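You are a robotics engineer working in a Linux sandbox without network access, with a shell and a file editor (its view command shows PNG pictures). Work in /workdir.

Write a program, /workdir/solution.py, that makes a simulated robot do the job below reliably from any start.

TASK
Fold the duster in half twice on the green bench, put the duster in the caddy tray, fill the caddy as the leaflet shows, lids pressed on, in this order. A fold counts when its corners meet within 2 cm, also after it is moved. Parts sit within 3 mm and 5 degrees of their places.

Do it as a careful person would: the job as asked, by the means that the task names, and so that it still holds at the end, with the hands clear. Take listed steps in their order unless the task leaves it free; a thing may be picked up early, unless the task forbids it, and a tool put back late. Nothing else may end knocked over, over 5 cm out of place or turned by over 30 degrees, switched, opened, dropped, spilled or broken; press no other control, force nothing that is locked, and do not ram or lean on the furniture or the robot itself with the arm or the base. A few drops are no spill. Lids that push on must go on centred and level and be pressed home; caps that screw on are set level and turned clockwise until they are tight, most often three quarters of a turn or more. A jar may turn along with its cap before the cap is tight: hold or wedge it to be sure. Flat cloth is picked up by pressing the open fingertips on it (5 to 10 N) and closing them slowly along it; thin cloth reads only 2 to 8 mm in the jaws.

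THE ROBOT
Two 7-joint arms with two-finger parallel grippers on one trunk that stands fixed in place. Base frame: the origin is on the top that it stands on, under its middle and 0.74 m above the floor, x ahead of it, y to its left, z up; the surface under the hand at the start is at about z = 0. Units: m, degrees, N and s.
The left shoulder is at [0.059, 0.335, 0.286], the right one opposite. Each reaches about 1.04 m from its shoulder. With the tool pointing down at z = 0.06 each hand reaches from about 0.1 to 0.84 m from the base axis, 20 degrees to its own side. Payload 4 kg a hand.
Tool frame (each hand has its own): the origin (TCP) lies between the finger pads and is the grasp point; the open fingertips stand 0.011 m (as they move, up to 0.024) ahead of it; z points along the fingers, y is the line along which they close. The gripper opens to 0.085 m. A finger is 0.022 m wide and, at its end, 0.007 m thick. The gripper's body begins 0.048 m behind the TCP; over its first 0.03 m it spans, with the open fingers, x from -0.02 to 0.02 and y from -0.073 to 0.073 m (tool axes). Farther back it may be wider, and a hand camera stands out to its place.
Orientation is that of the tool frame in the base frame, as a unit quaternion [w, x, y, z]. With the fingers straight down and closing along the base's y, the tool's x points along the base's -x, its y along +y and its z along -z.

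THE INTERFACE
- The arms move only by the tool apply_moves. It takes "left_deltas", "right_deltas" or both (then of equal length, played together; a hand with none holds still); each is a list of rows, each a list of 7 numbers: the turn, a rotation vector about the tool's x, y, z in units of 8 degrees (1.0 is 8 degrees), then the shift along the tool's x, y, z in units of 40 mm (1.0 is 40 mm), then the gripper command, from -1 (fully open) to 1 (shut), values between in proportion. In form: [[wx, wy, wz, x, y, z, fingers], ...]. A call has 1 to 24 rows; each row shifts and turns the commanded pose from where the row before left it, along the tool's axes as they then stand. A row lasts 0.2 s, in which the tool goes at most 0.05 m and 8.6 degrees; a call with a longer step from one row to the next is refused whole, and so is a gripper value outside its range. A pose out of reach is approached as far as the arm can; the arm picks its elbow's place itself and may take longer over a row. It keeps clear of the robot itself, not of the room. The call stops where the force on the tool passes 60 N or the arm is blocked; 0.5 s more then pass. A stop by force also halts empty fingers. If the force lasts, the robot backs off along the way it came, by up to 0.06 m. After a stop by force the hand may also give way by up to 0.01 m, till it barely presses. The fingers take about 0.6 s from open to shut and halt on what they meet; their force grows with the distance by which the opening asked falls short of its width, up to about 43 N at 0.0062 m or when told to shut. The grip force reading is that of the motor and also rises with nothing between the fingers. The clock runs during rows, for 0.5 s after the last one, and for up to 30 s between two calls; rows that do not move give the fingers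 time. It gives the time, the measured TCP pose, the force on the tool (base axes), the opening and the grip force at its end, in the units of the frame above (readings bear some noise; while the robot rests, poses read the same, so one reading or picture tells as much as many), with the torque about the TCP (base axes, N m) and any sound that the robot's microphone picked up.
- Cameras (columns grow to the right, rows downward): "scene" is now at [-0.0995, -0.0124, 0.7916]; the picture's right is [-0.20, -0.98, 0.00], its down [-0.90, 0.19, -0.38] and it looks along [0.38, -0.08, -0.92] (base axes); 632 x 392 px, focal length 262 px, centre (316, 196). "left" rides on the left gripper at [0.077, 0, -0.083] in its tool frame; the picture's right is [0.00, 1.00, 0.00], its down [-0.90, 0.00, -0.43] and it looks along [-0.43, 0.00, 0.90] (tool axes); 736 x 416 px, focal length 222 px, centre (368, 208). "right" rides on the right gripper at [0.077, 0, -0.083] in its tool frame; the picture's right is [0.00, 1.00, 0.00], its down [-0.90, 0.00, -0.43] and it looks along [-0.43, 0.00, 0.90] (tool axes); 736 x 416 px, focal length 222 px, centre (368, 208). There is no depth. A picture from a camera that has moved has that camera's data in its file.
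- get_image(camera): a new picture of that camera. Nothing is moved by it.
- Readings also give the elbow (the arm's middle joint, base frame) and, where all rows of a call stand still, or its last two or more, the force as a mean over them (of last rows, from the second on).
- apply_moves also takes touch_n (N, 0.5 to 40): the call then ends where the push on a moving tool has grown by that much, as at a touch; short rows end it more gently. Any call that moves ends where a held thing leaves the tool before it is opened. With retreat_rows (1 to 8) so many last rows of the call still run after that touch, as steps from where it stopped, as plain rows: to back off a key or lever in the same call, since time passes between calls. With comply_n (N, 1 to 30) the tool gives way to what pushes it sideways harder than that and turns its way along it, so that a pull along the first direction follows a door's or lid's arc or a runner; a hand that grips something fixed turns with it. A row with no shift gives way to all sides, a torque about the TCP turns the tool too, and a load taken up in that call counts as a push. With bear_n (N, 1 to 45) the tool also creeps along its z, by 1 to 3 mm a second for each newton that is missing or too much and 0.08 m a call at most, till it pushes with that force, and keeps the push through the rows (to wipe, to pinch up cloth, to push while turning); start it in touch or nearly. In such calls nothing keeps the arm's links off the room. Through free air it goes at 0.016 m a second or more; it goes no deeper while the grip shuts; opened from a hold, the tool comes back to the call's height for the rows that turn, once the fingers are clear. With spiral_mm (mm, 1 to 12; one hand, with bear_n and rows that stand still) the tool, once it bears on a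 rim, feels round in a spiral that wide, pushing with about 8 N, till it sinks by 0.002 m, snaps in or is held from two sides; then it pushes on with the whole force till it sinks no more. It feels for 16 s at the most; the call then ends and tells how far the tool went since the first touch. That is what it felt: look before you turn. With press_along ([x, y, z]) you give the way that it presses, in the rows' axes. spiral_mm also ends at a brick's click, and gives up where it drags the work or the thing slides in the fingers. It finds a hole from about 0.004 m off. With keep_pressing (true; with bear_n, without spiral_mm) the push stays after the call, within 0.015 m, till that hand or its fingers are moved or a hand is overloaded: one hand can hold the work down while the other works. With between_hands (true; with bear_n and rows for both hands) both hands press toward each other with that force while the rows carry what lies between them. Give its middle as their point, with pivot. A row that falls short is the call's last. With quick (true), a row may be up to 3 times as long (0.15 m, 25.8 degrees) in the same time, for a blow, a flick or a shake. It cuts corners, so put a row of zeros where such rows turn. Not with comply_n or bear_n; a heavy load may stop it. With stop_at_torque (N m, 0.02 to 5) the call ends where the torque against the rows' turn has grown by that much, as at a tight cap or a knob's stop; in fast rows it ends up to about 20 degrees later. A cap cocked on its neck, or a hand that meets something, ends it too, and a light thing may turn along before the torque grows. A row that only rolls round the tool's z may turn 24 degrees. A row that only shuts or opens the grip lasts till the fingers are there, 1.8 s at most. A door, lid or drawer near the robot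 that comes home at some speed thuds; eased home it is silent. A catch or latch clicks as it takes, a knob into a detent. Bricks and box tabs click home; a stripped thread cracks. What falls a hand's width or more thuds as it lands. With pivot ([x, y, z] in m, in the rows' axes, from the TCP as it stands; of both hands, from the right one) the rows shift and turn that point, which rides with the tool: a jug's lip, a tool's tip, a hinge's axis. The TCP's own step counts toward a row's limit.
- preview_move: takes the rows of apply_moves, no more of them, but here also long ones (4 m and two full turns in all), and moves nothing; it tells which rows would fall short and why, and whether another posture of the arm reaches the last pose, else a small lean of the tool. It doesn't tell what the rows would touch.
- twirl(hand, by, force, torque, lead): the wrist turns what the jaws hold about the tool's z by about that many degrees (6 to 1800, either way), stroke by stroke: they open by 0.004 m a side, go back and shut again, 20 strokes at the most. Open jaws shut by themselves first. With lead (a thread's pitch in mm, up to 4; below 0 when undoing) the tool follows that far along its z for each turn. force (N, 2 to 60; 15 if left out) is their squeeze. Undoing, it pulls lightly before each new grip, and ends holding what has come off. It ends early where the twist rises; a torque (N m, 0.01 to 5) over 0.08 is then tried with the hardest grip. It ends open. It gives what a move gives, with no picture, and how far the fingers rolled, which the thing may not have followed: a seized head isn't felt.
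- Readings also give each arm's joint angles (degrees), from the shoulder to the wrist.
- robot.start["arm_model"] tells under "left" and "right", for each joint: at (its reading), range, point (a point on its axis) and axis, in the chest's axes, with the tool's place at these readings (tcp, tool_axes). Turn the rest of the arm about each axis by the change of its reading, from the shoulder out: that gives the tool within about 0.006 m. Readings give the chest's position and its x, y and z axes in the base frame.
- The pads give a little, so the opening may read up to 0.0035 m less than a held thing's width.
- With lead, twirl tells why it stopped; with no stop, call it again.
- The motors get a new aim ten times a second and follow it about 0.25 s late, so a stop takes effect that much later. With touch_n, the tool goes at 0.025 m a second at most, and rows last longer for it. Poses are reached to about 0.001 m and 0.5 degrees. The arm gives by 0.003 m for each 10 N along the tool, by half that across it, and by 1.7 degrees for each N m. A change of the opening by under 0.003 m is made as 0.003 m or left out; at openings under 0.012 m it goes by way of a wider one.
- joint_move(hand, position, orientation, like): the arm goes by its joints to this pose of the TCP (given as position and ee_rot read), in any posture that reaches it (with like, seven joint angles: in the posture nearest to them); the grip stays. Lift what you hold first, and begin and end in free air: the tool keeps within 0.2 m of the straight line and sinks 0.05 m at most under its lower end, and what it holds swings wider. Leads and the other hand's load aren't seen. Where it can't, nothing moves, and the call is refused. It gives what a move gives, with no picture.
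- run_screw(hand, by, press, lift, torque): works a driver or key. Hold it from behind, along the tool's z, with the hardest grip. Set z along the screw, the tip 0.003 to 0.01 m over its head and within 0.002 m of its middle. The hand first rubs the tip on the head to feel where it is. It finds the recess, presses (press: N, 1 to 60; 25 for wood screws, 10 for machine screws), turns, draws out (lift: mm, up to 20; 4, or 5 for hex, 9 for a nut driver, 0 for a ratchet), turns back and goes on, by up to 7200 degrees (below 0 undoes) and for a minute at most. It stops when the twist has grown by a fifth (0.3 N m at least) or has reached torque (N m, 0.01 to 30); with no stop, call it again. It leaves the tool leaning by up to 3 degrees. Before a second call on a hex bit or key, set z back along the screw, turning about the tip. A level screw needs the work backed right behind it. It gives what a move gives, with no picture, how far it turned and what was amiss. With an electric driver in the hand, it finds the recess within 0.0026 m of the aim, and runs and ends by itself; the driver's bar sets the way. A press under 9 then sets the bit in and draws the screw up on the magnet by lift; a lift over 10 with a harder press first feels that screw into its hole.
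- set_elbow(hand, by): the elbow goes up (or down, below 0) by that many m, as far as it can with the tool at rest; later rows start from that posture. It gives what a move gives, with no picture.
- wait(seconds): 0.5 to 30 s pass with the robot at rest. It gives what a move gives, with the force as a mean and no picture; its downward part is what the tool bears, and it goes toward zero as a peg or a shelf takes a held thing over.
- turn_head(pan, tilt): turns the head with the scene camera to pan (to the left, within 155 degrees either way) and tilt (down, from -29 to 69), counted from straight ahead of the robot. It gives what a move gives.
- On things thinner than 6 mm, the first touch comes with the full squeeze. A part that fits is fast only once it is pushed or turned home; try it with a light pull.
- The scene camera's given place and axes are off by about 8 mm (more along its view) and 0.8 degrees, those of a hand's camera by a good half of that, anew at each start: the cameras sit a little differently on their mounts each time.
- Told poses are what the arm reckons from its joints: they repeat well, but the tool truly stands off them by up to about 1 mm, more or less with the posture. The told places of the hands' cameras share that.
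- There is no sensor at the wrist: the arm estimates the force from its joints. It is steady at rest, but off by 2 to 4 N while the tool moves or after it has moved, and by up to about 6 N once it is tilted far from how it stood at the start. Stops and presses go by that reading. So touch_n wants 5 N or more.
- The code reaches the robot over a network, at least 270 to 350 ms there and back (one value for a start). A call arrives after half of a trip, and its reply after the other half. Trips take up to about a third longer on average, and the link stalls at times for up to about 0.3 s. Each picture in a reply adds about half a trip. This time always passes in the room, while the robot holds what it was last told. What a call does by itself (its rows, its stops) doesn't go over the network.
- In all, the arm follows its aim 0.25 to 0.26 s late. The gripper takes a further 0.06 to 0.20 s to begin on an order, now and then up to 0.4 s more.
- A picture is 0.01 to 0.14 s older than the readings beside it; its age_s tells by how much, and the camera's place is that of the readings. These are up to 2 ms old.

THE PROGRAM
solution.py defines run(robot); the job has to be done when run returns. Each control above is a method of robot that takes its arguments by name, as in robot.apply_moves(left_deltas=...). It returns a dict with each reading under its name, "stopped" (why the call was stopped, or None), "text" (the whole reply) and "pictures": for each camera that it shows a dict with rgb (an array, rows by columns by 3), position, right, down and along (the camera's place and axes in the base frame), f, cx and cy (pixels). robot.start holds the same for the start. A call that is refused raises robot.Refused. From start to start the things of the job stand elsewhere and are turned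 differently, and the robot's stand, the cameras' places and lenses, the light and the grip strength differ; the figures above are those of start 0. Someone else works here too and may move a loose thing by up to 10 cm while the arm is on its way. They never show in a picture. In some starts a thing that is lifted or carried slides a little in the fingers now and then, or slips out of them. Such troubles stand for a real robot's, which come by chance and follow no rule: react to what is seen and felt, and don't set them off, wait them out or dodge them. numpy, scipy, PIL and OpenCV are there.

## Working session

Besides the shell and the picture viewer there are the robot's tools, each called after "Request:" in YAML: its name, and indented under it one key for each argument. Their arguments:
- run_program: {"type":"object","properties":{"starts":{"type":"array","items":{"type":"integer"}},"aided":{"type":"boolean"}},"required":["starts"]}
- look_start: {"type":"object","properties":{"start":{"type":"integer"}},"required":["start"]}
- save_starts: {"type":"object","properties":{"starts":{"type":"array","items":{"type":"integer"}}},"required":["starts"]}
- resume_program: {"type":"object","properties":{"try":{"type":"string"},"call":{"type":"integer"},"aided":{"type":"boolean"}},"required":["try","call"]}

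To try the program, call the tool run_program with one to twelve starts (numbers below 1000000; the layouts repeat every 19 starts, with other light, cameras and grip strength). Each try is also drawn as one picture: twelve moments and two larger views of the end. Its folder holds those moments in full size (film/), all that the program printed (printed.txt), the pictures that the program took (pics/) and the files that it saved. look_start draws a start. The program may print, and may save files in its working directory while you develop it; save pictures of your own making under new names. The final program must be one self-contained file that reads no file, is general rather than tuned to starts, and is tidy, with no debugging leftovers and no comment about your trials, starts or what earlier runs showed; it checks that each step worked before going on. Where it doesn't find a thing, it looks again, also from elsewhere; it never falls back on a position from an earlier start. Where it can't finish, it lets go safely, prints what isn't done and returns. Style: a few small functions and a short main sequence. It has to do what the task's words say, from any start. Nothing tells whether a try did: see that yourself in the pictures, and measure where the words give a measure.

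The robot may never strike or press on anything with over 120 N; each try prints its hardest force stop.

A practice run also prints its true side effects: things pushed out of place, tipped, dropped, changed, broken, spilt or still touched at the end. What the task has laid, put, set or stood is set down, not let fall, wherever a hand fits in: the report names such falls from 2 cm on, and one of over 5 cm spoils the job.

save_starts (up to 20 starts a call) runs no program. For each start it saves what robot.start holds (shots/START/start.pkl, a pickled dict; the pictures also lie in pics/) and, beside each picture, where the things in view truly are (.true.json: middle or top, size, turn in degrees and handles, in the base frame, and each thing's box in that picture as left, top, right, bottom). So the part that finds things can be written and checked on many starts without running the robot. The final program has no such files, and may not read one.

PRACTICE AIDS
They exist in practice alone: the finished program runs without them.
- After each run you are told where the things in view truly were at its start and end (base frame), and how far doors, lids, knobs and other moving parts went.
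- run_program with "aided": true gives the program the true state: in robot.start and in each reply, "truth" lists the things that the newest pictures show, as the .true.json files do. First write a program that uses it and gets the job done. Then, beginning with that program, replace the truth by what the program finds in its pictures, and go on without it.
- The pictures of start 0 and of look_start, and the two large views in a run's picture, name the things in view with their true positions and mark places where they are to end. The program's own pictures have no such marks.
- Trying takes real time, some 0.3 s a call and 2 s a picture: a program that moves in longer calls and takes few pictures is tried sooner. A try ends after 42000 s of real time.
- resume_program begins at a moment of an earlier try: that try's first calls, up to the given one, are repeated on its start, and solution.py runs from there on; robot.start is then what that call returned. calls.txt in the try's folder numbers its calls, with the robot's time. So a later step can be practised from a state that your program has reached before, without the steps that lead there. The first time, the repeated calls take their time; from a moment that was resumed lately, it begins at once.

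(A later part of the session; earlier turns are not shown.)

View /workdir/v/a.png

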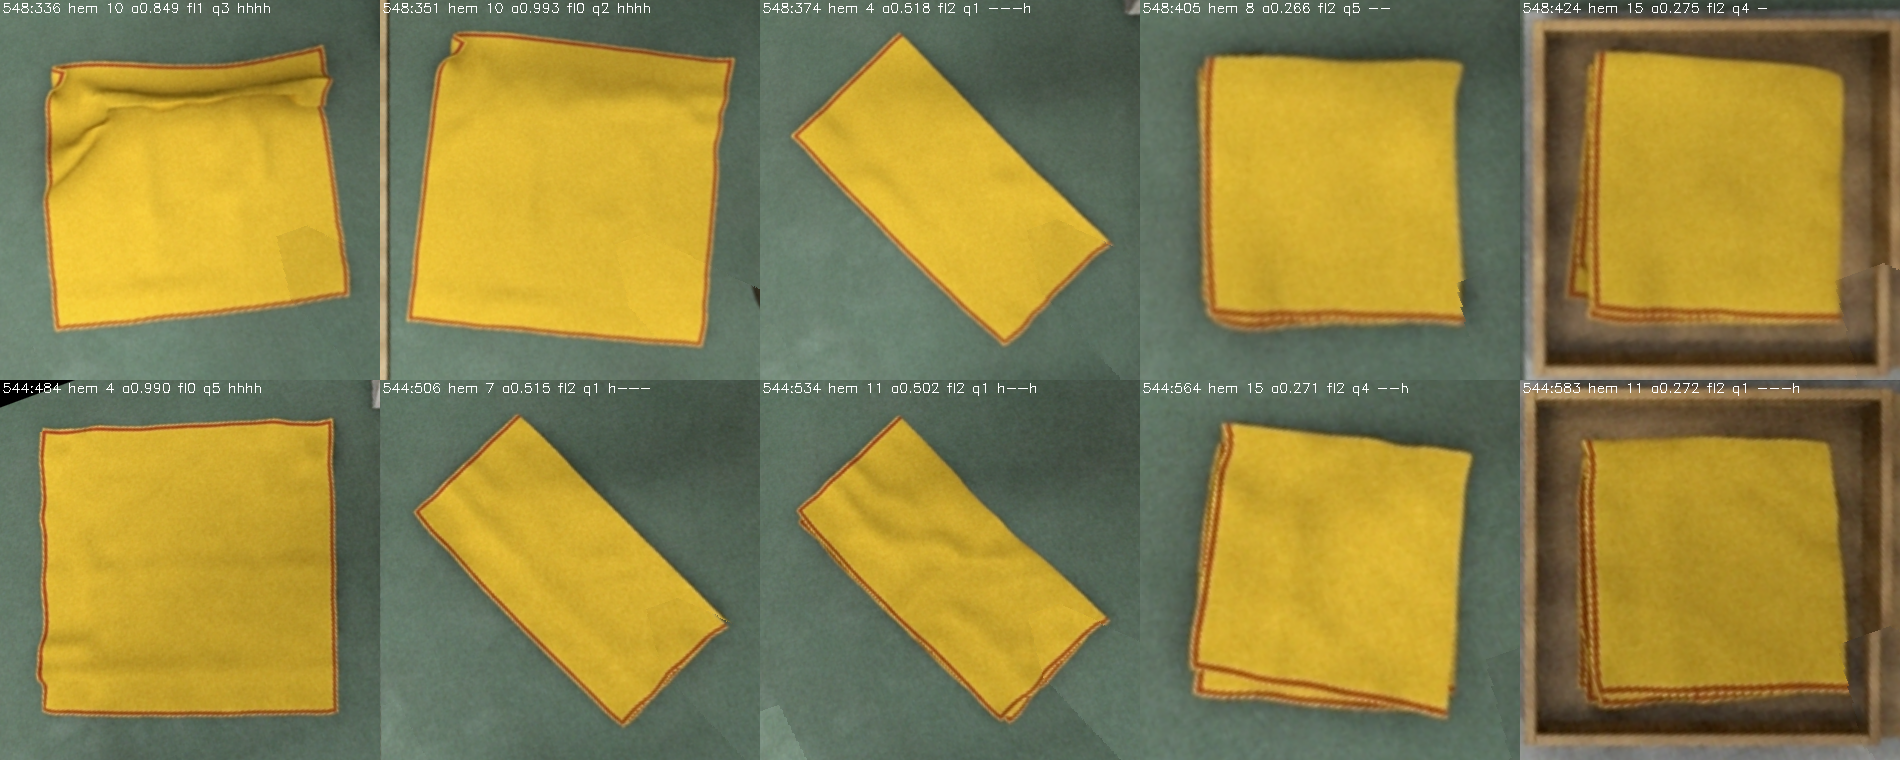

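```bash
cd /workdir && cmp solution.py dev/fallback_130.py && echo same && grep -n "flaws\|hem_depth" src/*.py | head -50
```

```text
same
src/80_cloth_see.py:147:    def hem_depth(self):
src/80_cloth_see.py:172:    def flaws(self):
src/80_cloth_see.py:179:        return bool(self.open and self.hem_depth < 0.02 and len(self.folds()) > 25)
src/80_cloth_see.py:184:        if not self.open or self.hem_depth > 0.02 or len(seen) < 2:
src/80_cloth_see.py:267:        neat = self.waviness < 0.012 and self.hem_depth < 0.0145
src/80_cloth_see.py:273:        return self.waviness < 0.012 and self.hem_depth < 0.018 and self.misfit(4) < 0.015
src/85_cloth.py:210:        if view.flaws == 1 and view.area > 0.97 and view.skew > 0.005:
src/85_cloth.py:433:        if view.misfit(2) > 0.02 or view.hem_depth > 0.012:
src/85_cloth.py:486:        if view.middle_line is not None and view.flaws <= (idle > 2) * (1 + (attempt > 14)):
src/85_cloth.py:489:        if idle > (2 if view.open and view.hem_depth < 0.02 else 0):
```

```bash
cd /workdir && ls src dev | head -120 && cat src/80_cloth_see.py
```

```text
dev:
base0.py
build.sh
cached.py
cand_122.py
cand_130.py
cl.sh
cloth_notes.py
crops.py
devlib.py
dry.sh
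dumps
dups.py
ears.py
ed.py
exp1.py
exp10.py
exp11.py
exp12.py
exp13.py
exp14.py
exp15.py
exp16.py
exp17.py
exp18.py
exp19.py
exp2.py
exp20.py
exp21.py
exp22.py
exp23.py
exp24.py
exp25.py
exp26.py
exp27.py
exp28.py
exp3.py
exp30.py
exp31.py
exp32.py
exp33.py
exp34.py
exp35.py
exp36.py
exp37.py
exp38.py
exp39.py
exp4.py
exp40.py
exp41.py
exp42.py
exp43.py
exp44.py
exp45.py
exp5.py
exp6.py
exp7.py
exp8.py
exp9.py
exp_base.py
exp_res.py
f2.sh
fallback_043.py
fallback_110.py
fallback_122.py
fallback_130.py
fan.py
frames
g.py
gaps.py
kin0.py
lg.sh
m.py
mk_first.py
mk_res.py
mk_views.py
mont.py
notes.py
off.py
old_60_v1.py
old_80_v10.py
old_80_v11.py
old_80_v12.py
old_80_v13.py
old_80_v2.py
old_80_v4.py
old_80_v5.py
old_80_v8.py
old_80_v9.py
old_85_flip.py
old_85_sled.py
old_85_v10.py
old_85_v11.py
old_85_v12.py
old_85_v13.py
old_85_v14.py
old_85_v15.py
old_85_v2.py
old_85_v3.py
old_85_v4.py
old_85_v5.py
old_85_v6.py
old_85_v7.py
old_85_v8.py
old_85_v9.py
orient.py
p38.py
pp.sh
probe.py
queue.txt
rec.py
rec21.py
replay.py
seq.py
shots.py
slack.py
src_122
strip.py
t_193.py
t_513.py


# ---------------------------------------------------------------- seeing the duster

SIDE = 0.292
CELL = 0.001
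FOLDED = {2: (1, 1, 2, 2), 4: (1, 1, 1, 1)}    # for so many layers, the lengths of the edges in half sides


@dataclass
class Corner:
    """A corner of the duster's outline, with the directions of the two sides that leave it."""
    point: np.ndarray
    sides: np.ndarray
    hemmed: bool = False

    def sides_by(self, direction):
        """Its sides, first the hem that runs more nearly in this direction."""
        return self.sides[np.argsort(-self.sides @ direction)] if self.hemmed else self.sides


def redness(rgb):
    """How much of the hem's colour there is; nothing for any mix of yellow and green."""
    return rgb @ np.float32([1.67, -2.4, 1.15]) / (rgb[..., 0] + 0.15)


def meeting(points, directions):
    """The points at which two lines come closest to each other."""
    along = np.linalg.lstsq(directions.T * [1, -1], points[1] - points[0], rcond=None)[0]
    return points + along[:, None] * directions


def right_angles(picture):
    """The places at which two straight hems meet squarely, as if they lay a little above the bench."""
    hem = (redness(cv2.GaussianBlur(picture.rgb, (0, 0), 0.7)) > 0.25) & (picture.free > 0)
    for ring in cv2.findContours(hem.astype(np.uint8), cv2.RETR_LIST, cv2.CHAIN_APPROX_NONE)[0]:
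        ring = picture.on_level(ring[:, 0], 0.03)
        middles, ends = (np.array([np.roll(ring, k, axis=0), np.roll(ring, -k, axis=0)]) - ring for k in (12, 24))
        spread, straight = angle_between(*ends), angle_between(middles, ends).max(axis=0) < 14
        tips = (spread == ndimage.minimum_filter1d(spread, 25, mode="wrap")) & (np.cross(*ends)[:, 2] < 0)
        for i in np.flatnonzero(tips & straight & (np.abs(spread - 82) < 36)):
            yield Corner(ring[i], unit(ends[:, i]), True)


def raised_corners(pictures):
    """The true corners of the duster that any two of these pictures show standing clear of the bench."""
    sightings = [(picture.camera[:3, 3], corner) for picture in pictures for corner in right_angles(picture)]
    for (eye, a), (other_eye, b) in itertools.combinations(sightings, 2):
        tips = meeting(np.array([eye, other_eye]), np.array([a.point - eye, b.point - other_eye]))
        if norm(tips[0] - tips[1]) < 0.003 and 0.015 < tips[0, 2] < 0.08 and angle_between(a.sides, b.sides).max() < 30:
            yield Corner(tips.mean(axis=0), unit(a.sides + b.sides), True)


class TopView:
    """The duster seen from straight above. What is not at the given height shifts between pictures and drops out."""

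    def __init__(self, pictures, middle, reach=0.3, height=0.002, within=lambda points: True):
        steps = np.arange(-reach, reach, CELL)
        self.origin = level(middle, height) - [reach, reach, 0]
        grid = level(middle, height) + np.stack(np.meshgrid(steps, steps, [0], indexing="ij"), -1)[:, :, 0]
        pixels = [p.project(grid) for p in pictures]
        seen = np.array([grown(p.free, -2)[p.cells(px)] for p, px in zip(pictures, pixels)])
        rgb = np.array([sample(cv2.GaussianBlur(p.rgb, (0, 0), 0.5), px) for p, px in zip(pictures, pixels)])
        warmth = np.where(seen, (np.maximum(rgb[..., 0], 1.22 * rgb[..., 1]) + 0.04) / (rgb[..., 2] + 0.04), 9).min(axis=0)
        beside = ndimage.minimum_filter(cv2.blur(warmth, (5, 5)), 13)
        warm = (warmth > np.minimum(1.15 + 0.72 * beside, 2.45)) & grown(grown(warmth > 2.45, -2), 7) & seen.any(axis=0)
        found = blobs(grown(grown(warm & within(grid), -1), 1), 600)
        if not found:
            raise Trouble("the duster is not in view")
        self.mask = ndimage.binary_fill_holes(grown(grown(found[0], 4), -4))
        self.whole = np.pad(seen.any(axis=0)[3:-3, 3:-3], 3)[grown(self.mask, 3)].all()
        self.seen = seen.any(axis=0)
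        self.flat_hem = np.where(seen, redness(rgb), 1).min(axis=0)
        self.any_hem = np.where(seen, redness(rgb), 0).max(axis=0)
        self.light = np.where(seen, rgb[..., 1] / np.median(rgb[:, self.mask, 1], axis=1)[:, None, None], 9).min(axis=0)
        self.middle = self.points(np.argwhere(self.mask)).mean(axis=0)
        self.area = self.mask.sum() * (CELL / SIDE) ** 2    # as a share of the flat duster's
        self.heaped, self.open = self.area < 0.35, self.area > 0.6
        ring = max(cv2.findContours(self.mask.astype(np.uint8), cv2.RETR_EXTERNAL, cv2.CHAIN_APPROX_NONE)[0], key=len)
        ring = ndimage.gaussian_filter1d(self.points(ring[:, 0, ::-1]), 1.5, axis=0, mode="wrap")
        run = np.r_[0, np.cumsum(norm(np.diff(ring, axis=0)))]
        self.outline = np.transpose([np.interp(np.arange(0, run[-1], CELL), run, column) for column in ring.T])

    def points(self, cells):
        return self.origin + np.c_[cells * CELL, np.zeros(len(cells))]

    def at(self, image, points):
        return sample(image, (points - self.origin)[..., 1::-1] / CELL)

    def corner(self, i, near, far):
        """Where the outline's stretches from near to far cells before and after its point i meet."""
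        ends = self.outline[(i + np.array([[near, far], [-near, -far]])) % len(self.outline)]
        sides = unit(ends[:, 1] - ends[:, 0])
        return Corner(meeting(ends[:, 0], sides)[0], sides)

    def corner_towards(self, direction):
        return self.corner(np.argmax(self.outline @ direction), 14, 45)

    @cached_property
    def corners(self):
        """The outline's right-angled corners. A hemmed one is a true corner of the cloth that lies flat on the bench."""
        steps = unit(self.outline - np.roll(self.outline, 12, axis=0))
        bend = np.cross(steps, np.roll(steps, -12, axis=0))[:, 2]
        corners = []
        for i in np.flatnonzero((bend > 0.75) & (bend == ndimage.maximum_filter1d(bend, 25, mode="wrap"))):
            corner = self.corner(i, 5, 19)
            along, depth = np.meshgrid(np.arange(0.005, 0.02, 0.002), np.arange(0.001, 0.006, 0.001))
            hem = [self.at(self.flat_hem, corner.point + along[..., None] * a + depth[..., None] * b).max(axis=0).mean()
                   for a, b in (corner.sides, corner.sides[::-1])]
            hemmed = self.hemmed_at(corner.point) if self.open else min(hem) > max(0.22, 0.65 * max(hem))
            if abs(angle_between(*corner.sides) - 95) < 18 and norm(corner.point - self.outline[i]) < 0.006:
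                corners.append(replace(corner, hemmed=hemmed))
        return corners

    @cached_property
    def quad(self):
        """Where four straight sides fitted to the outline meet: near right, near left, far left and far right."""
        centre, _, angle = cv2.minAreaRect(np.float32(self.outline[:, :2] / CELL))
        local = ((self.outline - level(centre) * CELL) @ turn(Z, (angle + 45) % 90 - 45))[:, :2]
        local /= local.max(axis=0)
        lines = []
        for k, sign in ((1, -1), (0, -1), (1, 1), (0, 1)):
            side = self.outline[(sign * local[:, k] > np.abs(local[:, 1 - k])) & (np.abs(local[:, 1 - k]) < 0.85)]
            dx, dy, x, y = cv2.fitLine(np.float32(side[:, :2] / CELL), cv2.DIST_HUBER, 0, 0.01, 0.01).ravel()
            lines.append(np.cross((x, y, 1), (dx, dy, 0)))
        meetings = np.cross(lines, np.roll(lines, -1, axis=0))
        return meetings / meetings[:, 2:] * [CELL, CELL, 0]

    @property
    def size(self):
        """The lengths of the near, left, far and right side."""
        return norm(np.roll(self.quad, -1, axis=0) - self.quad)

    @property
    def skew(self):
        """By how much the diagonals differ."""
        return np.ptp(norm(self.quad[:2] - self.quad[2:]))

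    @property
    def waviness(self):
        """How far the outline strays from the straight sides, away from the corners."""
        ends = np.roll(self.quad, -1, axis=0)
        off = np.abs(np.cross(unit(ends - self.quad), self.outline[:, None] - ends)[..., 2]).min(axis=1)
        return off[norm(self.outline[:, None] - self.quad).min(axis=1) > 0.03].max(initial=0)

    @cached_property
    def hem_depth(self):
        """How far inside the outline a hem lies at most."""
        depth = ndimage.distance_transform_edt(self.mask)[self.any_hem > 0.25]
        return np.sort(np.r_[np.zeros(20), depth])[-20] * CELL

    @cached_property
    def rim(self):
        """For each millimetre of the outline its outward normal, and whether it shows a hem."""
        normals = np.cross(unit(np.roll(self.outline, -4, axis=0) - np.roll(self.outline, 4, axis=0)), Z)
        hem = np.max([self.at(self.any_hem, self.outline - inset * normals) for inset in np.arange(-0.002, 0.008, 0.001)], axis=0)
        return normals, hem > 0.2

    def hemmed_at(self, point):
        return np.roll(self.rim[1], 19 - np.argmin(norm(self.outline - point)))[:39].mean() > 0.88

    def folds(self):
        """The normals of those parts of the outline that show no hem."""
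        return self.rim[0][~self.rim[1]]

    def slack(self, corner):
        """By how much the distances from a corner to the other true corners fall short of those in a flat duster."""
        spans = np.array([norm(other.point - corner.point) for other in self.corners if other.hemmed and other is not corner])
        return np.maximum(SIDE * np.sqrt(1 + (spans > 1.1 * SIDE)) - spans, 0).sum() * corner.hemmed

    @property
    def flaws(self):
        """2 if a corner is missing, 1 if the duster is only creased or pulled out of square, 0 if it lies quite flat."""
        return 2 if sum(corner.hemmed for corner in self.corners) < 4 else int(self.area < 0.988 or self.skew > 0.005)

    @property
    def tucked_under(self):
        """Whether the duster lies open, with folds in its outline but no flap on top."""
        return bool(self.open and self.hem_depth < 0.02 and len(self.folds()) > 25)

    def tucks(self):
        """For each corner that lies under the open duster: the nearest point of its fold, the way out, and the fold's length."""
        seen = np.array([c.point for c in self.corners if c.hemmed])
        if not self.open or self.hem_depth > 0.02 or len(seen) < 2:
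            return
        quarters = np.round([(bearing(p - self.middle) - bearing(seen[0] - self.middle)) / 90 for p in seen]).astype(int) % 4
        square = np.array([heading(90 * k) for k in range(4)]) * SIDE / np.sqrt(2)
        model, found = square[quarters] - square[quarters].mean(axis=0), seen - seen.mean(axis=0)
        square = square @ turn(Z, bearing((np.sum(model * found), np.cross(model, found)[:, 2].sum()))).T
        places = square + (seen - square[quarters]).mean(axis=0)
        if norm(places[quarters] - seen).max() < 0.02:
            for k in set(range(4)) - set(quarters):
                fold = self.outline[np.argmin(norm(self.outline - places[k]))]
                if 0.005 < norm(places[k] - fold) < 0.045:
                    yield fold, unit(places[k] - fold + 0.05 * square[k]), CELL * np.sum(norm(self.outline[~self.rim[1]] - fold) < 0.03)

    def hem_ends(self):
        """Where straight stretches of hem begin along the outline, as if the cloth had corners there."""
        normals, hemmed = self.rim
        for sign in (1, -1):
            ahead = (np.arange(len(hemmed))[:, None] + sign * np.arange(40)) % len(hemmed)
            outward = unit(normals[ahead].sum(axis=1))
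            straight = (hemmed[ahead] & (angle_between(normals[ahead], outward[:, None]) < 35)).mean(axis=1) > 0.85
            for i in np.flatnonzero(straight & ~np.roll(straight, sign)):
                for j in ahead[i, [16, 36]]:
                    yield Corner(self.outline[j], np.array([sign * np.cross(Z, outward[j]), -outward[j]]))

    def jutting_edges(self):
        """The middles and outward normals of straight stretches of hem, first those that jut out most from the other layers."""
        normals, hemmed = self.rim
        around = (np.arange(len(hemmed))[:, None] + np.arange(-28, 29)) % len(hemmed)
        outward, depths = unit(normals[around].sum(axis=1)), np.arange(0, 0.03, 0.001)[:, None]
        straight = np.flatnonzero((hemmed[around] & (angle_between(normals[around], outward[:, None]) < 20)).mean(axis=1) > 0.95)
        jut = (depths * (self.at(self.any_hem, self.outline - depths[..., None] * outward) > 0.25)).max(axis=0)
        merit = np.median(jut[around], axis=1) + 0.3 * norm(self.outline - self.middle)
        return [(self.outline[i], outward[i]) for i in straight[np.argsort(-merit[straight])]]

    def misfit(self, layers):
        """By how much the sides differ at most from those of a duster folded into so many layers."""
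        return np.abs(np.sort(self.size) - np.multiply(FOLDED[layers], SIDE / 2) - 0.005).max()

    @property
    def stacked(self):
        """Whether the duster lies folded once or twice, however poorly."""
        return min(map(self.misfit, FOLDED)) < 0.03 and self.waviness < 0.03 and len(self.jutting_edges()) > 70

    def one_hem(self, a, b):
        """Whether the outline runs as one hem, fairly straight, between these two of its points."""
        i, j = sorted(np.argmin(norm(self.outline - point)) for point in (a, b))
        between = min(self.rim[1][i:j], np.r_[self.rim[1][j:], self.rim[1][:i]], key=len)
        return between.mean() > 0.8 and norm(a - b) > 0.85 * CELL * len(between)

    def plain(self, corner, along, inward):
        """Whether the cloth shows no other edge or fold where a pinch beside a corner would take it."""
        depths = np.arange(0.014, 0.07, 0.002)[:, None]
        patch = corner.point + depths * inward + np.arange(0.014, 0.03, 0.002)[:, None, None] * along
        beyond = corner.point + depths * inward - (0.005 + 0.25 * depths) * along
        shading = self.at(self.light, patch).mean(axis=0)
        return (self.at(self.mask, patch).min() > 0.5 and self.at(self.any_hem, patch).max() < 0.25
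                and np.abs(shading[3:] - shading[:-3]).max() < 0.07 and not (corner.hemmed and self.at(self.mask, beyond).any()))

    def flat_from(self, edge, sides):
        """Whether a whole edge lies flat, and the sides that leave it in these directions do so to beyond their middles."""
        along, inward, steps = unit(edge[1] - edge[0]), unit(sides.sum(axis=0)), np.linspace(0, 1, 60)[:, None]

        def border(image, inset):
            a, b = edge + inset * (inward + [along, -along])
            return self.at(image, np.concatenate([a + 0.165 * steps * sides[0], b + 0.165 * steps * sides[1], a + steps * (b - a)]))

        hem = np.max([border(self.any_hem, inset) for inset in np.arange(-0.003, 0.009, 0.001)], axis=0)
        shading = self.at(self.light, edge[0] + steps * (edge[1] - edge[0]) + np.arange(0.012, 0.11, 0.002)[:, None, None] * inward)
        return (abs(norm(edge[1] - edge[0]) - SIDE) < 0.012 and np.abs(angle_between(sides, along) - 90).max() < 7
                and border(self.mask, 0.008).min() > 0.5 > border(self.mask, -0.008).max() and np.mean(hem > 0.2) > 0.92
                and np.median(np.abs(shading[3:] - shading[:-3]).max(axis=0)) < 0.14)

    @cached_property
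    def middle_line(self):
        """The ends of the line for the first fold, if one half of the duster lies flat; else None."""
        for edge, other in (self.quad[[[2, 3], [1, 0]]], self.quad[[[1, 0], [2, 3]]]):
            if self.flat_from(edge, unit(other - edge)):
                return edge + SIDE / 2 * unit(other - edge)
        return None

    @cached_property
    def layers(self):
        """2 or 4 if the duster lies neatly folded once or twice; else None."""
        neat = self.waviness < 0.012 and self.hem_depth < 0.0145
        return next((layers for layers in FOLDED if neat and self.misfit(layers) < 0.012), None)

    @property
    def still_folded(self):
        """Whether both folds hold after the duster was carried, which fans its layers out a little."""
        return self.waviness < 0.012 and self.hem_depth < 0.018 and self.misfit(4) < 0.015
```

```bash
cd /workdir && sed -n 150,640p src/85_cloth.py
```

```text
    rig.play(dict.fromkeys(stance, [[0] * 6 + [1]] * 6), bear_n=8)
    rig.glide({h: [frame] for h, frame in stance.items()}, speed, bear_n=8)
    rig.glide({h: [shifted(rig.tool(h), 0.07 * Z)] for h in stance}, 0.08)


def drag_along(rig, view, spot, goal):
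    """Draw a spot of the duster along the bench."""
    if ground(rig, spot[None])[0] > 0:
        raise NoRoom("that part of the duster is not on the bench")
    start, end = (upright(rig, [level(p, 0.001)], [facing(spot - view.middle)]) for p in (spot, goal))
    come_down(rig, view, start, [end], 0)
    wipe(rig, end, 0.09)


def square_up(rig, view):
    """Press the shut fingertips of both hands on the duster's shorter diagonal, and stretch it until the duster is square."""
    way = unit(min(view.quad[[1, 2]] - view.quad[[3, 0]], key=norm))
    start, end = holding(rig, [abreast(view.middle + (0.02 + pull / 2) * way, 0.001, (0.29 + pull) * way, close=False)
                               for pull in (0, min(0.005 + 0.7 * view.skew, 0.024))])
    come_down(rig, view, start, [end], 0)
    log(f'ACT Q{view.skew * 1000:.0f}')
    wipe(rig, end, 0.02)
    return view.middle


def corner_on_top(rig, view):
    """Look closely at the far side of a heap for a corner that stands free on it."""
    pictures = []
    for y in (0.04, -0.01, -0.06):
        rig.travel("left", pose(level(view.middle, 0.1) + (0.02, y, 0), downward(190)))
        pictures.append(look(rig, "left"))
    return next((c for c in raised_corners(pictures) if c.point[0] > view.middle[0] and view.at(grown(view.mask, 6), c.point) > 0.5), None)


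def peel(rig, corner):
    """Take a corner off the top of the heap, without what lies under it, and draw it out."""
    tip, inward = corner.point, unit(corner.sides.sum(axis=0))
    goal = beside(rig, rig.room.board[0, 3] + 0.245, 0.58)
    way, yaw = unit(level(goal - tip)), bearing(inward) % 360
    path = [(tip + 0.008 * inward + 0.05 * Z, yaw), (tip + 0.008 * inward - 0.012 * Z, yaw), (tip + 0.04 * Z, yaw),
            (level(tip + 0.04 * way, 0.09), (yaw + 215) / 2), (level(tip + 0.1 * way, 0.09), 215),
            (level(goal - 0.04 * way, 0.025), 215), (level(goal, 0.01), 215)]
    above, grip, *moves = holding(rig, [{"left": (*hold, 0, 0)} for hold in path])
    off = stepped(moves[-1], 0.012 * way, 0.02 * (way + Z), 0.02 * way + 0.06 * Z)
    rig.jaws({"left": 0.04})
    rig.line_up({"left": [stance["left"] for stance in (above, grip, *moves, *off)]})
    rig.glide({"left": [grip["left"]]}, 0.04)
    rig.jaws({"left": 0}, 6)
    log('ACT P' + mm([rig.width('left') * 10]))
    cnote(rig, f'shut {mm(tip)} {yaw:.0f}', ['left'])
    carry(rig, moves, 0.08)
    release(rig, off)
    return goal - 0.16 * way


def draw_out(rig, view):
    """Draw the duster along by a corner, which pulls out what lies loose or trails under it. A heap is drawn away from the robot."""
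    with suppress(NoRoom):
        if view.heaped and view.middle[0] < 0.46 and (corner := corner_on_top(rig, view)):
            return peel(rig, corner)
        if view.flaws == 1 and view.area > 0.97 and view.skew > 0.005:
            return square_up(rig, view)
    places = [(0.65, 0.35), (0.65, 0.56), (0.28, 0.56), (0.26, 0.35)] + ([(0.25, 0.265)] if view.open else [(0.28, 0.23), (0.42, 0.23)])
    goals = [beside(rig, *place) for place in places]
    choices = [(corner, goal, 1.6 if corner.hemmed else 0.6 + 0.4 * view.hemmed_at(corner.point)) for corner in view.corners for goal in goals]
    choices += [(view.corner_towards(unit(level(goal - view.middle))), goal, 0.3) for goal in goals]
    choices += [(corner, (corner.point + 0.12 * unit(corner.point - view.middle)).clip(beside(rig, 0.25, y), beside(rig, 0.66, 0.58)), 1.6)
                for corner in view.corners if corner.hemmed and view.open for y in (0.25, 0.31)]

    def promise(corner, goal, worth):
        way = level(goal - corner.point)
        outward = np.interp(angle_between(way, corner.point - view.middle), [50 + 30 * view.heaped, 90], [1, 0])
        loose = 5 + 1000 * view.slack(corner) if view.open else 50 + 300 * view.heaped * unit(way)[0]
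        return worth * outward * (loose + np.maximum(-view.folds() @ unit(way), 0).sum()) * min(norm(way), 0.24)

    for corner, goal, _ in sorted(choices, key=lambda choice: -promise(*choice))[:12]:
        with suppress(NoRoom):
            log('  drag', mm(corner.point[:2] - beside(rig, 0, 0)[:2]), mm(goal[:2] - beside(rig, 0, 0)[:2]))
            drag_along(rig, view, corner.point + 0.014 * unit(corner.sides.sum(axis=0)), goal)
            return level(goal) + 0.13 * unit(level(view.middle - goal))
    raise NoRoom("the duster is out of reach")


def hang(rig, above, opening):
    """Pinch the duster under this pose, lift it till it falls open, and trail it onto the bench."""
    trail = [(beside(rig, x, 0.41) + z * Z, 270, 0, 0) for x, z in ((0.26, 0.39), (0.27, 0.335), (0.56, 0.04), (0.6, 0.012))]
    moves = [{"left": raised(above, 0.17)}, *(holding(rig, [{"left": hold}])[0] for hold in trail)]
    rig.jaws({"left": opening})
    rig.travel("left", above, *(move["left"] for move in moves))
    rig.glide({"left": [shifted(above, -0.055 * Z)]}, 0.015, touch_n=6)
    cnote(rig, 'down', ['left'])
    shut_on(rig, ["left"], 7)
    log('ACT H' + mm([opening, rig.width('left') * 10]))
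    cnote(rig, 'pinched', ['left'])
    carry(rig, moves[:2], 0.15)
    cnote(rig, 'hung', ['left'])
    carry(rig, moves[2:], 0.12)
    release(rig, stepped(moves[-1], 0.06 * Z), 0.025)
    return beside(rig, 0.46, 0.4)


def over_free_spot(rig, view):
    """A pose above a spot well inside the duster at which the fingers have room, best near a true corner."""
    inside = ndimage.distance_transform_edt(view.mask)
    spots = view.points(np.argwhere(inside > min(22, inside.max() / 2))[::20])
    aim = next((corner.point for corner in view.corners if corner.hemmed), beside(rig, 0.3, 0.4))
    spot = spots[np.argmax(rig.gaps(spots[:, None] * [1, 1, 0] + 0.05 * Z, 0).clip(max=0.045) - 0.02 * norm(aim - spots))]
    return holding(rig, [{"left": (level(spot, z), 200, 0, 0)} for z in (ground(rig, spot[None])[0] + 0.04, 0.15)])[0]["left"]


def unfold(rig, view):
    """Undo a poor fold: lift the duster by the very edge of the layer that juts out most, with the fingers leaning on that edge."""
    for spot, outward in view.jutting_edges()[::10]:
        with suppress(NoRoom):
            yaw = facing(np.cross(Z, outward))
            holds = [{"left": (level(spot + 0.001 * outward, z), yaw, 6 * heading(yaw) @ outward, 0)} for z in (0.04, 0.15)]
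            above = holding(rig, holds, square=True)[0]["left"]
            if ground(rig, spot[None])[0] == 0 and above[:3, 2] @ outward > 0:
                return hang(rig, above, 0.045)
    raise NoRoom("no edge of the duster is within reach")


def edge_pairs(view, fussy):
    """Pairs of corners or of other points on one edge, for the left and the right hand. The best come first."""
    ends, pairs = [c for c in view.corners if c.hemmed], []
    if not (fussy and view.heaped):
        ends += view.hem_ends()
    for left, right in itertools.permutations(ends, 2):
        line, whole = left.point - right.point, left.hemmed and right.hemmed
        (a, a_in), (b, b_in) = left.sides_by(-line), right.sides_by(line)
        if (0.115 + 0.015 * fussy < norm(line) < 0.31 and -10 < bearing(line) < 150 and max(angle_between([a, -b], -line)) < 40
                and a_in @ b_in > 0 and (whole or view.one_hem(left.point, right.point))):
            if (plain := view.plain(left, a, a_in) and view.plain(right, b, b_in)) or not fussy:
                pairs.append((abs(bearing(line) - 90) / 100 - 0.2 * a_in[0] - 2 * plain - whole - 6 * norm(line), left, right))
    return [pair[1:] for pair in sorted(pairs, key=lambda pair: pair[0])[:10]]


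def stretch(rig, held, widest):
    """Part the hands until the cloth between them is taut; gives a span that is just short of that."""
    if not rig.glide({h: [frame] for h, frame in held(widest).items()}, 0.02, touch_n=7):
        return widest
    span = norm(np.subtract(*tips_of(rig))) - 0.008
    carry(rig, [held(span)])
    return span


def smooth_out(rig, hands, step, opening=0.045):
    """Open the pinches on the bench, so that the fingertips wipe them flat."""
    rub(rig, hands, opening, on_top(rig, hands, 4), {h: shifted(rig.tool(h), step) for h in hands})
    with suppress(Slipped):
        rig.glide({h: [shifted(rig.tool(h), 0.02 * Z)] for h in hands}, 0.05)
    rig.glide({h: [raised(rig.tool(h), 0.085)] for h in hands}, 0.08)


def turn_out(rig, view, fold, way, length):
    """Lift the duster beside a tucked corner and sweep it inward, so that the bench turns the corner out; then draw it back.

    A mere dog-ear springs open when it is pinched crosswise."""
    across = np.cross(Z, way)
    inset, height, sweep, lines = (0.026, 0.042, 0.05, [way, across]) if length > 0.022 else (0.032, 0.02, 0.012, [across])
    spots = level(fold) - inset * way + np.outer(sorted(np.arange(-0.04, 0.041, 0.002), key=abs), across)
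    spot = spots[np.argmax(view.at(view.mask, spots[:, None] + np.outer([-0.03, 0.03], across)).min(axis=1))]
    path = (0, 0), (0, height), (-0.4 * sweep, 0.55 * height), (-sweep, 0.008), (0.025, 0.008), (0.02, 0.005)
    for line in lines if ground(rig, spot[None])[0] == 0 else ():
        with suppress(NoRoom):
            grip, *moves = holding(rig, [{"left": (spot + out * way + z * Z, facing(line), 0, 0)} for out, z in path], square=True)
            pinch(rig, view, grip, moves)
            log(f'ACT T{length * 1000:.0f}' + 'x' * (line is across) + mm([rig.width('left') * 10]))
            for leg in (moves[:1], moves[1:3], moves[3:]):
                carry(rig, leg, 0.05)
            smooth_out(rig, ["left"], 0 * way)
            return view.middle + 0.02 * way
    log('ACT noT')
    raise NoRoom("the tucked corner is out of reach")


def spread(rig, view, left, right):
    """Hang the duster up by two points near one edge, and lay it out flat.

    If it is tucked under, it is laid on its other face, where the tucks fall open.
    Otherwise the hands go back a little at the end, so that the edge falls forward."""
    line, over = left.point - right.point, view.tucked_under
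    sides = np.array([left.sides_by(-line), right.sides_by(line)])
    tips = np.array([level(left.point), level(right.point)]) + 0.02 * sides[:, 0] + 0.045 * sides[:, 1]
    whole, close, first = left.hemmed and right.hemmed, norm(tips[0] - tips[1]) < 0.125, norm(tips[0] - tips[1])
    first, widest = np.clip(first, 0.15 * whole, 0.244), 0.244
    yaws = np.array([bearing(line) + (bearing(side) - bearing(line) + 90) % 180 + 90 for side in sides[:, 0]]) - [0, 180 * close]
    way = heading(5 + 180 * over) * np.sign(np.cross(line, sides[:, 1].sum(axis=0))[2])
    start = np.minimum(beside(rig, 0.44, 0.455), (1, 0.305, 0)) - 0.195 * way
    landing = [(0.275, 0.03), (0.28, 0.012)] if over else [(0.275, 0.042), (0.272, 0.03), (0.247, 0.006)]

    def held(span, *path):
        return holding(rig, [abreast(start + gone * way, height, span * heading(95), close) for gone, height in path], square=len(path) > 1)

    def top(span):
        return held(span, (0, 0.282))[0]

    def down(span):
        return [*(held(span, point)[0] for point in ((0.005, 0.242), (0.04, 0.217), (0.08, 0.187))), *held(span, (0.235, 0.055), *landing)]

    midway = holding(rig, [abreast((tips.mean(axis=0) + start) / 2, 0.19, first * unit(unit(line) + Y), close)])[0]
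    up = [upright(rig, tips + 0.04 * Z, yaws), midway, top(first)]
    onward = [*up, top(widest), *down(widest), *stepped(down(widest)[-1], 0.025 * way)]
    pinch(rig, view, upright(rig, tips, yaws, square=True), onward)
    log('ACT', ('S' if whole else f's{first * 100:.0f}') + 'F' * over + f"{'+' if way[0] > 0 else '-'}" + mm([rig.width(h) * 10 for h in HANDS]))
    carry(rig, up, 0.12)
    moves = down(stretch(rig, top, widest) if first < widest - 0.01 else widest)
    cnote(rig, f'up {first:.3f} {way[0]:.0f}', HANDS)
    carry(rig, moves)
    if over:
        release(rig, stepped(moves[-1], 0.02 * way, 0.03 * way + 0.02 * Z, 0.03 * way + 0.07 * Z))
    else:
        smooth_out(rig, HANDS, 0.022 * way)
    return start + 0.18 * way


def halving(rig, tips, end, angle):
    """Poses that grip the cloth at both ends of a line across its middle, lift it, lay it down on its side, and leave it.

    It lands at a slant and is dragged to its end, so that its layers stay taut."""
    middle, line, back = tips.mean(axis=0), tips[0] - tips[1], heading(angle + 90)
    start, close, turned = end + 0.19 * back, norm(line) < 0.135, norm(line) * heading(angle)
    trail = (0.19, 0.165, 17), (0.18, 0.142, 17), (0.125, 0.12, 17), (0.095, 0.096, 25), (0.04, 0.04, 35), (0, 0.013, 35)
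    path = [(middle, 0, line, 0), (middle, 0.05, line, 0), ((middle + start) / 2, 0.17, line, 8),
            (start, 0.17, norm(line) * unit(line + turned), 17), *((end + left * back, height, turned, tilt) for left, height, tilt in trail)]
    grips, *moves = holding(rig, [abreast(*place, close, tilt) for *place, tilt in path], square=True)
    log('  leans', [round(np.degrees(np.arcsin(f[:3, 2] @ unit(line)))) for f in grips.values()])
    return grips, moves[:4], moves[4:], stepped(moves[-1], -0.022 * back, 0.02 * Z - 0.022 * back, 0.06 * Z)


def lay(rig, up, down, off):
    carry(rig, up)
    cnote(rig, 'hung', HANDS)
    carry(rig, down, 0.08)
    cnote(rig, 'laid', HANDS)
    release(rig, off)


def fold_once(rig, view):
    """Fold the duster in half: pick it up by both ends of its middle line, and lay it down on its side."""
    ends, end = view.middle_line, np.minimum(beside(rig, 0.425, 0.4), (1, 0.243, 0))
    grips, up, down, off = halving(rig, ends + np.outer([-0.02, 0.02], unit(ends[0] - ends[1])), end, 45)
    pinch(rig, view, grips, up + down + off)
    lay(rig, up, down, off)
    return end + 0.06 * heading(120)


def take_both_layers(rig, grips, pressing):
    """Pinch the doubled duster at its crease and tip that up, so that both layers rise as one ridge for the other hand.

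    Tells whether that hand has them both."""
    left, right = (apply(grips[hand], Z * fingertip(0)) for hand in HANDS)
    tipped = about(right, spun(20, unit(np.cross(left - right, Z)))) @ grips["right"]
    rig.glide({"left": [shifted(grips["left"], 0.05 * Z)]}, 0.05)
    shut_on(rig, ["right"], on_top(rig, ["right"], 7))
    rig.glide({"right": [shifted(tipped, 0.015 * Z)]}, 0.05)
    rig.jaws({"left": 0.034})
    rig.glide({"left": [shifted(grips["left"], 0.009 * Z)]}, 0.05)
    if pressing:
        rub(rig, ["left"], 0, on_top(rig, ["left"], 5))
    else:
        with suppress(Slipped):    # layers that shift between the fingers
            rig.jaws({"left": 0}, 10)
    rig.play({"left": [[0] * 6 + [1]]})
    log('ACT G' + 'p' * pressing + mm([rig.width('left') * 10, rig.width('right') * 10]))
    return rig.width("left") > 0.0026


def fold_again(rig, view):
    """Fold the doubled duster across. Pressing on its open edge may shift the layers, so that is left for a second try."""
    for pressing in (False, True):
        ends = (view.quad + np.roll(view.quad, -1, axis=0))[np.argsort(view.size)[2:]] / 2
        ends, end = ends[np.argsort(ends @ view.folds().sum(axis=0))], beside(rig, (rig.room.board[0, 3] + 0.39) / 2, 0.31)
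        grips, up, down, off = halving(rig, ends + np.outer([-0.025, 0.012], unit(ends[0] - ends[1])), end, 88)
        come_down(rig, view, grips, up + down + off, 0.045)
        if take_both_layers(rig, grips, pressing):
            carry(rig, stepped(grips, 0.02 * Z), 0.05)
            lay(rig, up, down, off)
            return end + 0.06 * heading(170)
        rig.glide({hand: [shifted(grips[hand], 0.004 * Z)] for hand in HANDS}, 0.05)
        smooth_out(rig, HANDS, 0 * Z, 0.07)
        view = overview(rig, view.middle)
        vnote(rig, view)
        if view.misfit(2) > 0.02 or view.hem_depth > 0.012:
            break
    return view.middle


def stow(rig, view):
    """Draw the folded duster into the tray by the corner at which all its layers are joined."""
    corner = view.quad[np.argmax(view.quad @ view.folds().sum(axis=0))]
    way = unit(level(corner - view.middle))

    def held(point, height, angle, tilt):
        return {"right": (level(point, height), angle + 270, 0, -tilt)}

    path = (-0.1, 0.175, 0.09, -70, 20), (-0.08, 0.072, 0.09, -62, 25), (0.002, 0.031, 0.06, -34, 28), (0.05, 0.022, 0.031, -41, 25)
    grip, shut, *moves = holding(rig, [held(corner - 0.009 * way, 0, bearing(way), 9), held(corner - 0.027 * way, 0.005, bearing(way), 20),
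                                       held(corner, 0.03, bearing(way), 15),
                                       *(held(apply(rig.room.caddy, (x, y, 0)), *rest) for x, y, *rest in path)], square=True)
    off = stepped(moves[-1], 0.008 * heading(-45), 0.012 * heading(-45) + 0.02 * Z, 0.06 * Z)
    stand_aside(rig)
    come_down(rig, view, grip, moves + off, 0.042)
    shut_on(rig, ["right"], 8, shut)
    carry(rig, moves[:3], 0.08)
    carry(rig, moves[3:], 0.07)
    cnote(rig, 'laid', ["right"], 'right')
    release(rig, off)
    return apply(rig.room.caddy, TRAY)


def put_down(rig):
    """Lower whatever the fingers still hold, and let go of it."""
    with suppress(Trouble):
        if hands := [h for h in HANDS if rig.opening[h] == 0 and rig.width(h) > 0.0008]:
            if (drop := tips_of(rig, hands)[:, 2].min() - 0.012) > 0.003:
                rig.glide({h: [shifted(rig.tool(h), -drop * Z)] for h in hands}, 0.025, touch_n=6)
    for hand in HANDS:
        let_go(rig, hand)


def lift_open(rig, view, afresh=False):
    """Open the duster by lifting it: by one edge if there is one to be had, and else, to start afresh, by any spot."""
    if on_bench(rig, view) and not afresh:
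        for pair in edge_pairs(view, fussy=True) + edge_pairs(view, fussy=False):
            with suppress(NoRoom):
                return spread(rig, view, *pair)
    with suppress(NoRoom):
        return hang(rig, over_free_spot(rig, view), 0.035)
    return draw_out(rig, view)


def flatten_and_fold(rig, view, attempt):
    """Drag the duster about and turn out its corners for as long as that helps, and fold it once it lies flat. Else lift it."""
    widest, idle, turns = view.area, 0, 0
    while on_bench(rig, view):
        if view.middle_line is not None and view.flaws <= (idle > 2) * (1 + (attempt > 14)):
            with suppress(NoRoom):
                return fold_once(rig, view)
        if idle > (2 if view.open and view.hem_depth < 0.02 else 0):
            break
        for tuck in view.tucks() if idle and turns < 3 else ():
            with suppress(NoRoom):
                view = overview(rig, turn_out(rig, view, *tuck))
                vnote(rig, view)
                widest, idle, turns = 0, 0, turns + 1
                break
        with suppress(NoRoom):
            view = overview(rig, draw_out(rig, view))
            vnote(rig, view)
            if view.layers:
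                return view.middle
        widest, idle = max(widest, view.area), 0 if view.area > widest + 0.03 else idle + 1
    return lift_open(rig, view, afresh=attempt % 4 == 3 and not view.open)


def advance(rig, view, attempt):
    """Take the next step with the duster, going by how it lies. Gives where it should be afterwards."""
    if view.layers and on_bench(rig, view):
        with suppress(NoRoom):
            return stow(rig, view) if view.layers == 4 else fold_again(rig, view)
    if view.stacked and on_bench(rig, view):
        with suppress(NoRoom):
            return unfold(rig, view)
    return flatten_and_fold(rig, view, attempt)


def spot_duster(rig):
    """Roughly where the duster is, by the head's camera."""
    for pan in (None, 25, -25, 60, -60):
        if pan:
            rig.state = rig.robot.turn_head(pan=pan, tilt=66)
        with suppress(Trouble):
            return TopView([look(rig, "scene")], beside(rig, 0.42, 0.1), 0.65).middle
    raise Trouble("the duster is not in view")


def do_duster(rig, middle):
    """Spread the duster, fold it twice and put it in the tray; what is seen to have gone wrong is done again."""
    for attempt in range(24):
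        try:
            middle, view = None, overview(rig, spot_duster(rig) if middle is None else middle)
            vnote(rig, view)
            if in_tray(rig, view.middle, -0.06) and view.still_folded:
                return
            middle = advance(rig, view, attempt)
        except Trouble as trouble:
            log('TROUBLE', trouble)
            print(f"duster: {trouble}; trying again")
            put_down(rig)
    raise Trouble("the duster is not folded and in the tray")
```

```bash
cd /workdir && ls -d runs/* 2>/dev/null | tail -5; ls | head -30; cat dev/mk_views.py | head -60; cat dev/build.sh; ls -t dev | head -20
```

```text
runs/130_start544
runs/130_start545
runs/130_start546
runs/130_start547
runs/130_start548
__pycache__
calls.pkl
dev
log.txt
pics
runs
shots
solution.py
src
start0
v
# cache of overviews (redness + cameras) for detector work
import sys; sys.path.insert(0,'/workdir/dev')
from views import *
import pickle
out=[]
for key,P,d in views(*sys.argv[2:]):
    if d is None: continue
    c=np.array(d['centre'])
    out.append(dict(key=key,corners=np.array(d['own_corners']),centre=c,open=d['lies_open'],pics=[(np.float16(p.rgb),p.camera,p.focal,p.centre,p.free) for p in P]))
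    if d['lies_open']>.8 or d['lies_open']<.1: out.pop()
pickle.dump(out,open(sys.argv[1],'wb')); print(len(out))
#!/bin/bash
cd /workdir; cat $(ls src/*.py | grep -v 99_) dev/devlib.py "$@" > solution.py; python3 -m py_compile solution.py
python3 dev/dups.py; python3 -m pyflakes solution.py 2>/dev/null | grep -i undefined; true
t_tr4.py
fallback_130.py
cand_130.py
exp45.py
t_tr3.py
useq.py
t_tr2.py
exp44.py
src_122
probe.py
slack.py
fallback_122.py
cand_122.py
exp43.py
t_jut.py
notes.py
fan.py
t_tray.py
orient.py
exp42.py
```

```bash
cd /workdir && cat dev/useq.py; cat dev/t_tr4.py | head -40; grep -n "def vnote" -A22 dev/devlib.py; cat runs/130_start548/printed.txt | head -20
```

```text
# useq.py RUN_startS cols : top views of all overviews of an unaided run
from unrun import *
ns['log']=lambda *a:0
def overviews(R,last=0):
    F=R.files["left"][2:][-last:]; M=[json.load(open(f[:-3]+'json')) for f in F]; k=0
    while k<len(F)-1:
        if min(M[k]['position'][2],M[k+1]['position'][2])>.33 and R.num(F[k+1])-R.num(F[k])<5:
            P=[R.pic(F[k]),R.pic(F[k+1])]; mid=level((R.T['left'][:3,3]))*[1,0,0]+[.025,0,0]+Y*((P[0].camera@inv(CAM))[1,3]+(P[1].camera@inv(CAM))[1,3])/2
            try:
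                V=TopView(P,mid); V=TopView(P,V.middle)
                if in_tray(R.rig,V.middle): V=TopView(P,V.middle,height=.022,within=lambda p:in_tray(R.rig,p))
                yield R.num(F[k]),V,P
            except Trouble: pass
            k+=2
        else: k+=1
def top(V,P,r=.2,n=200):
    st=np.linspace(r,-r,n); g=V.middle+np.stack(np.meshgrid(st,st,[0],indexing='ij'),-1)[:,:,0]
    ims=[sample(p.rgb,p.project(g)) for p in P]; fr=P[0].free[P[0].cells(P[0].project(g))]>0
    return np.ascontiguousarray((np.where(fr[...,None],ims[0],ims[1])*190).clip(0,255).astype(np.uint8)[...,::-1])
if __name__=='__main__':
    T=[]; cols=int(sys.argv[1]); only=os.environ.get('ONLY')
    for run in sys.argv[2:]:
        R=Run(run)
        for n,V,P in overviews(R):
            try: L=V.layers
            except Exception: L='x'
            if only and not L: continue
            im=top(V,P,.17 if only else .2,1500//cols); cv2.putText(im,f'{run[-3:]}:{n} {V.area:.2f} L{L or ""}',(2,12),0,.42,(255,255,255),1); T.append(im)
            if L: print(run,n,L,mm(V.size),'wav',mm([V.waviness,V.hem_depth]))
    T+=[T[0]*0]*(-len(T)%cols); cv2.imwrite('/workdir/v/a.png',np.vstack([np.hstack(T[i:i+cols]) for i in range(0,len(T),cols)]))
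from useq import *
T=[]
for run in sys.argv[1:]:
    R=Run(run)
    for n,V,P in list(overviews(R,18))[-5:]:
        r=.19 if V.area>.4 else .11
        im=top(V,P,r,380); cv2.putText(im,f'{run[-3:]}:{n} hem {V.hem_depth*1000:.0f} a{V.area:.3f} fl{V.flaws} q{V.skew*1000:.0f} '+''.join('h' if c.hemmed else '-' for c in V.corners),(2,12),0,.45,(255,255,255),1); T.append(im)
T+=[T[0]*0]*(-len(T)%5); cv2.imwrite('/workdir/v/a.png',np.vstack([np.hstack(T[i:i+5]) for i in range(0,len(T),5)]))
The duster lies folded in the tray and the caddy is filled.
```

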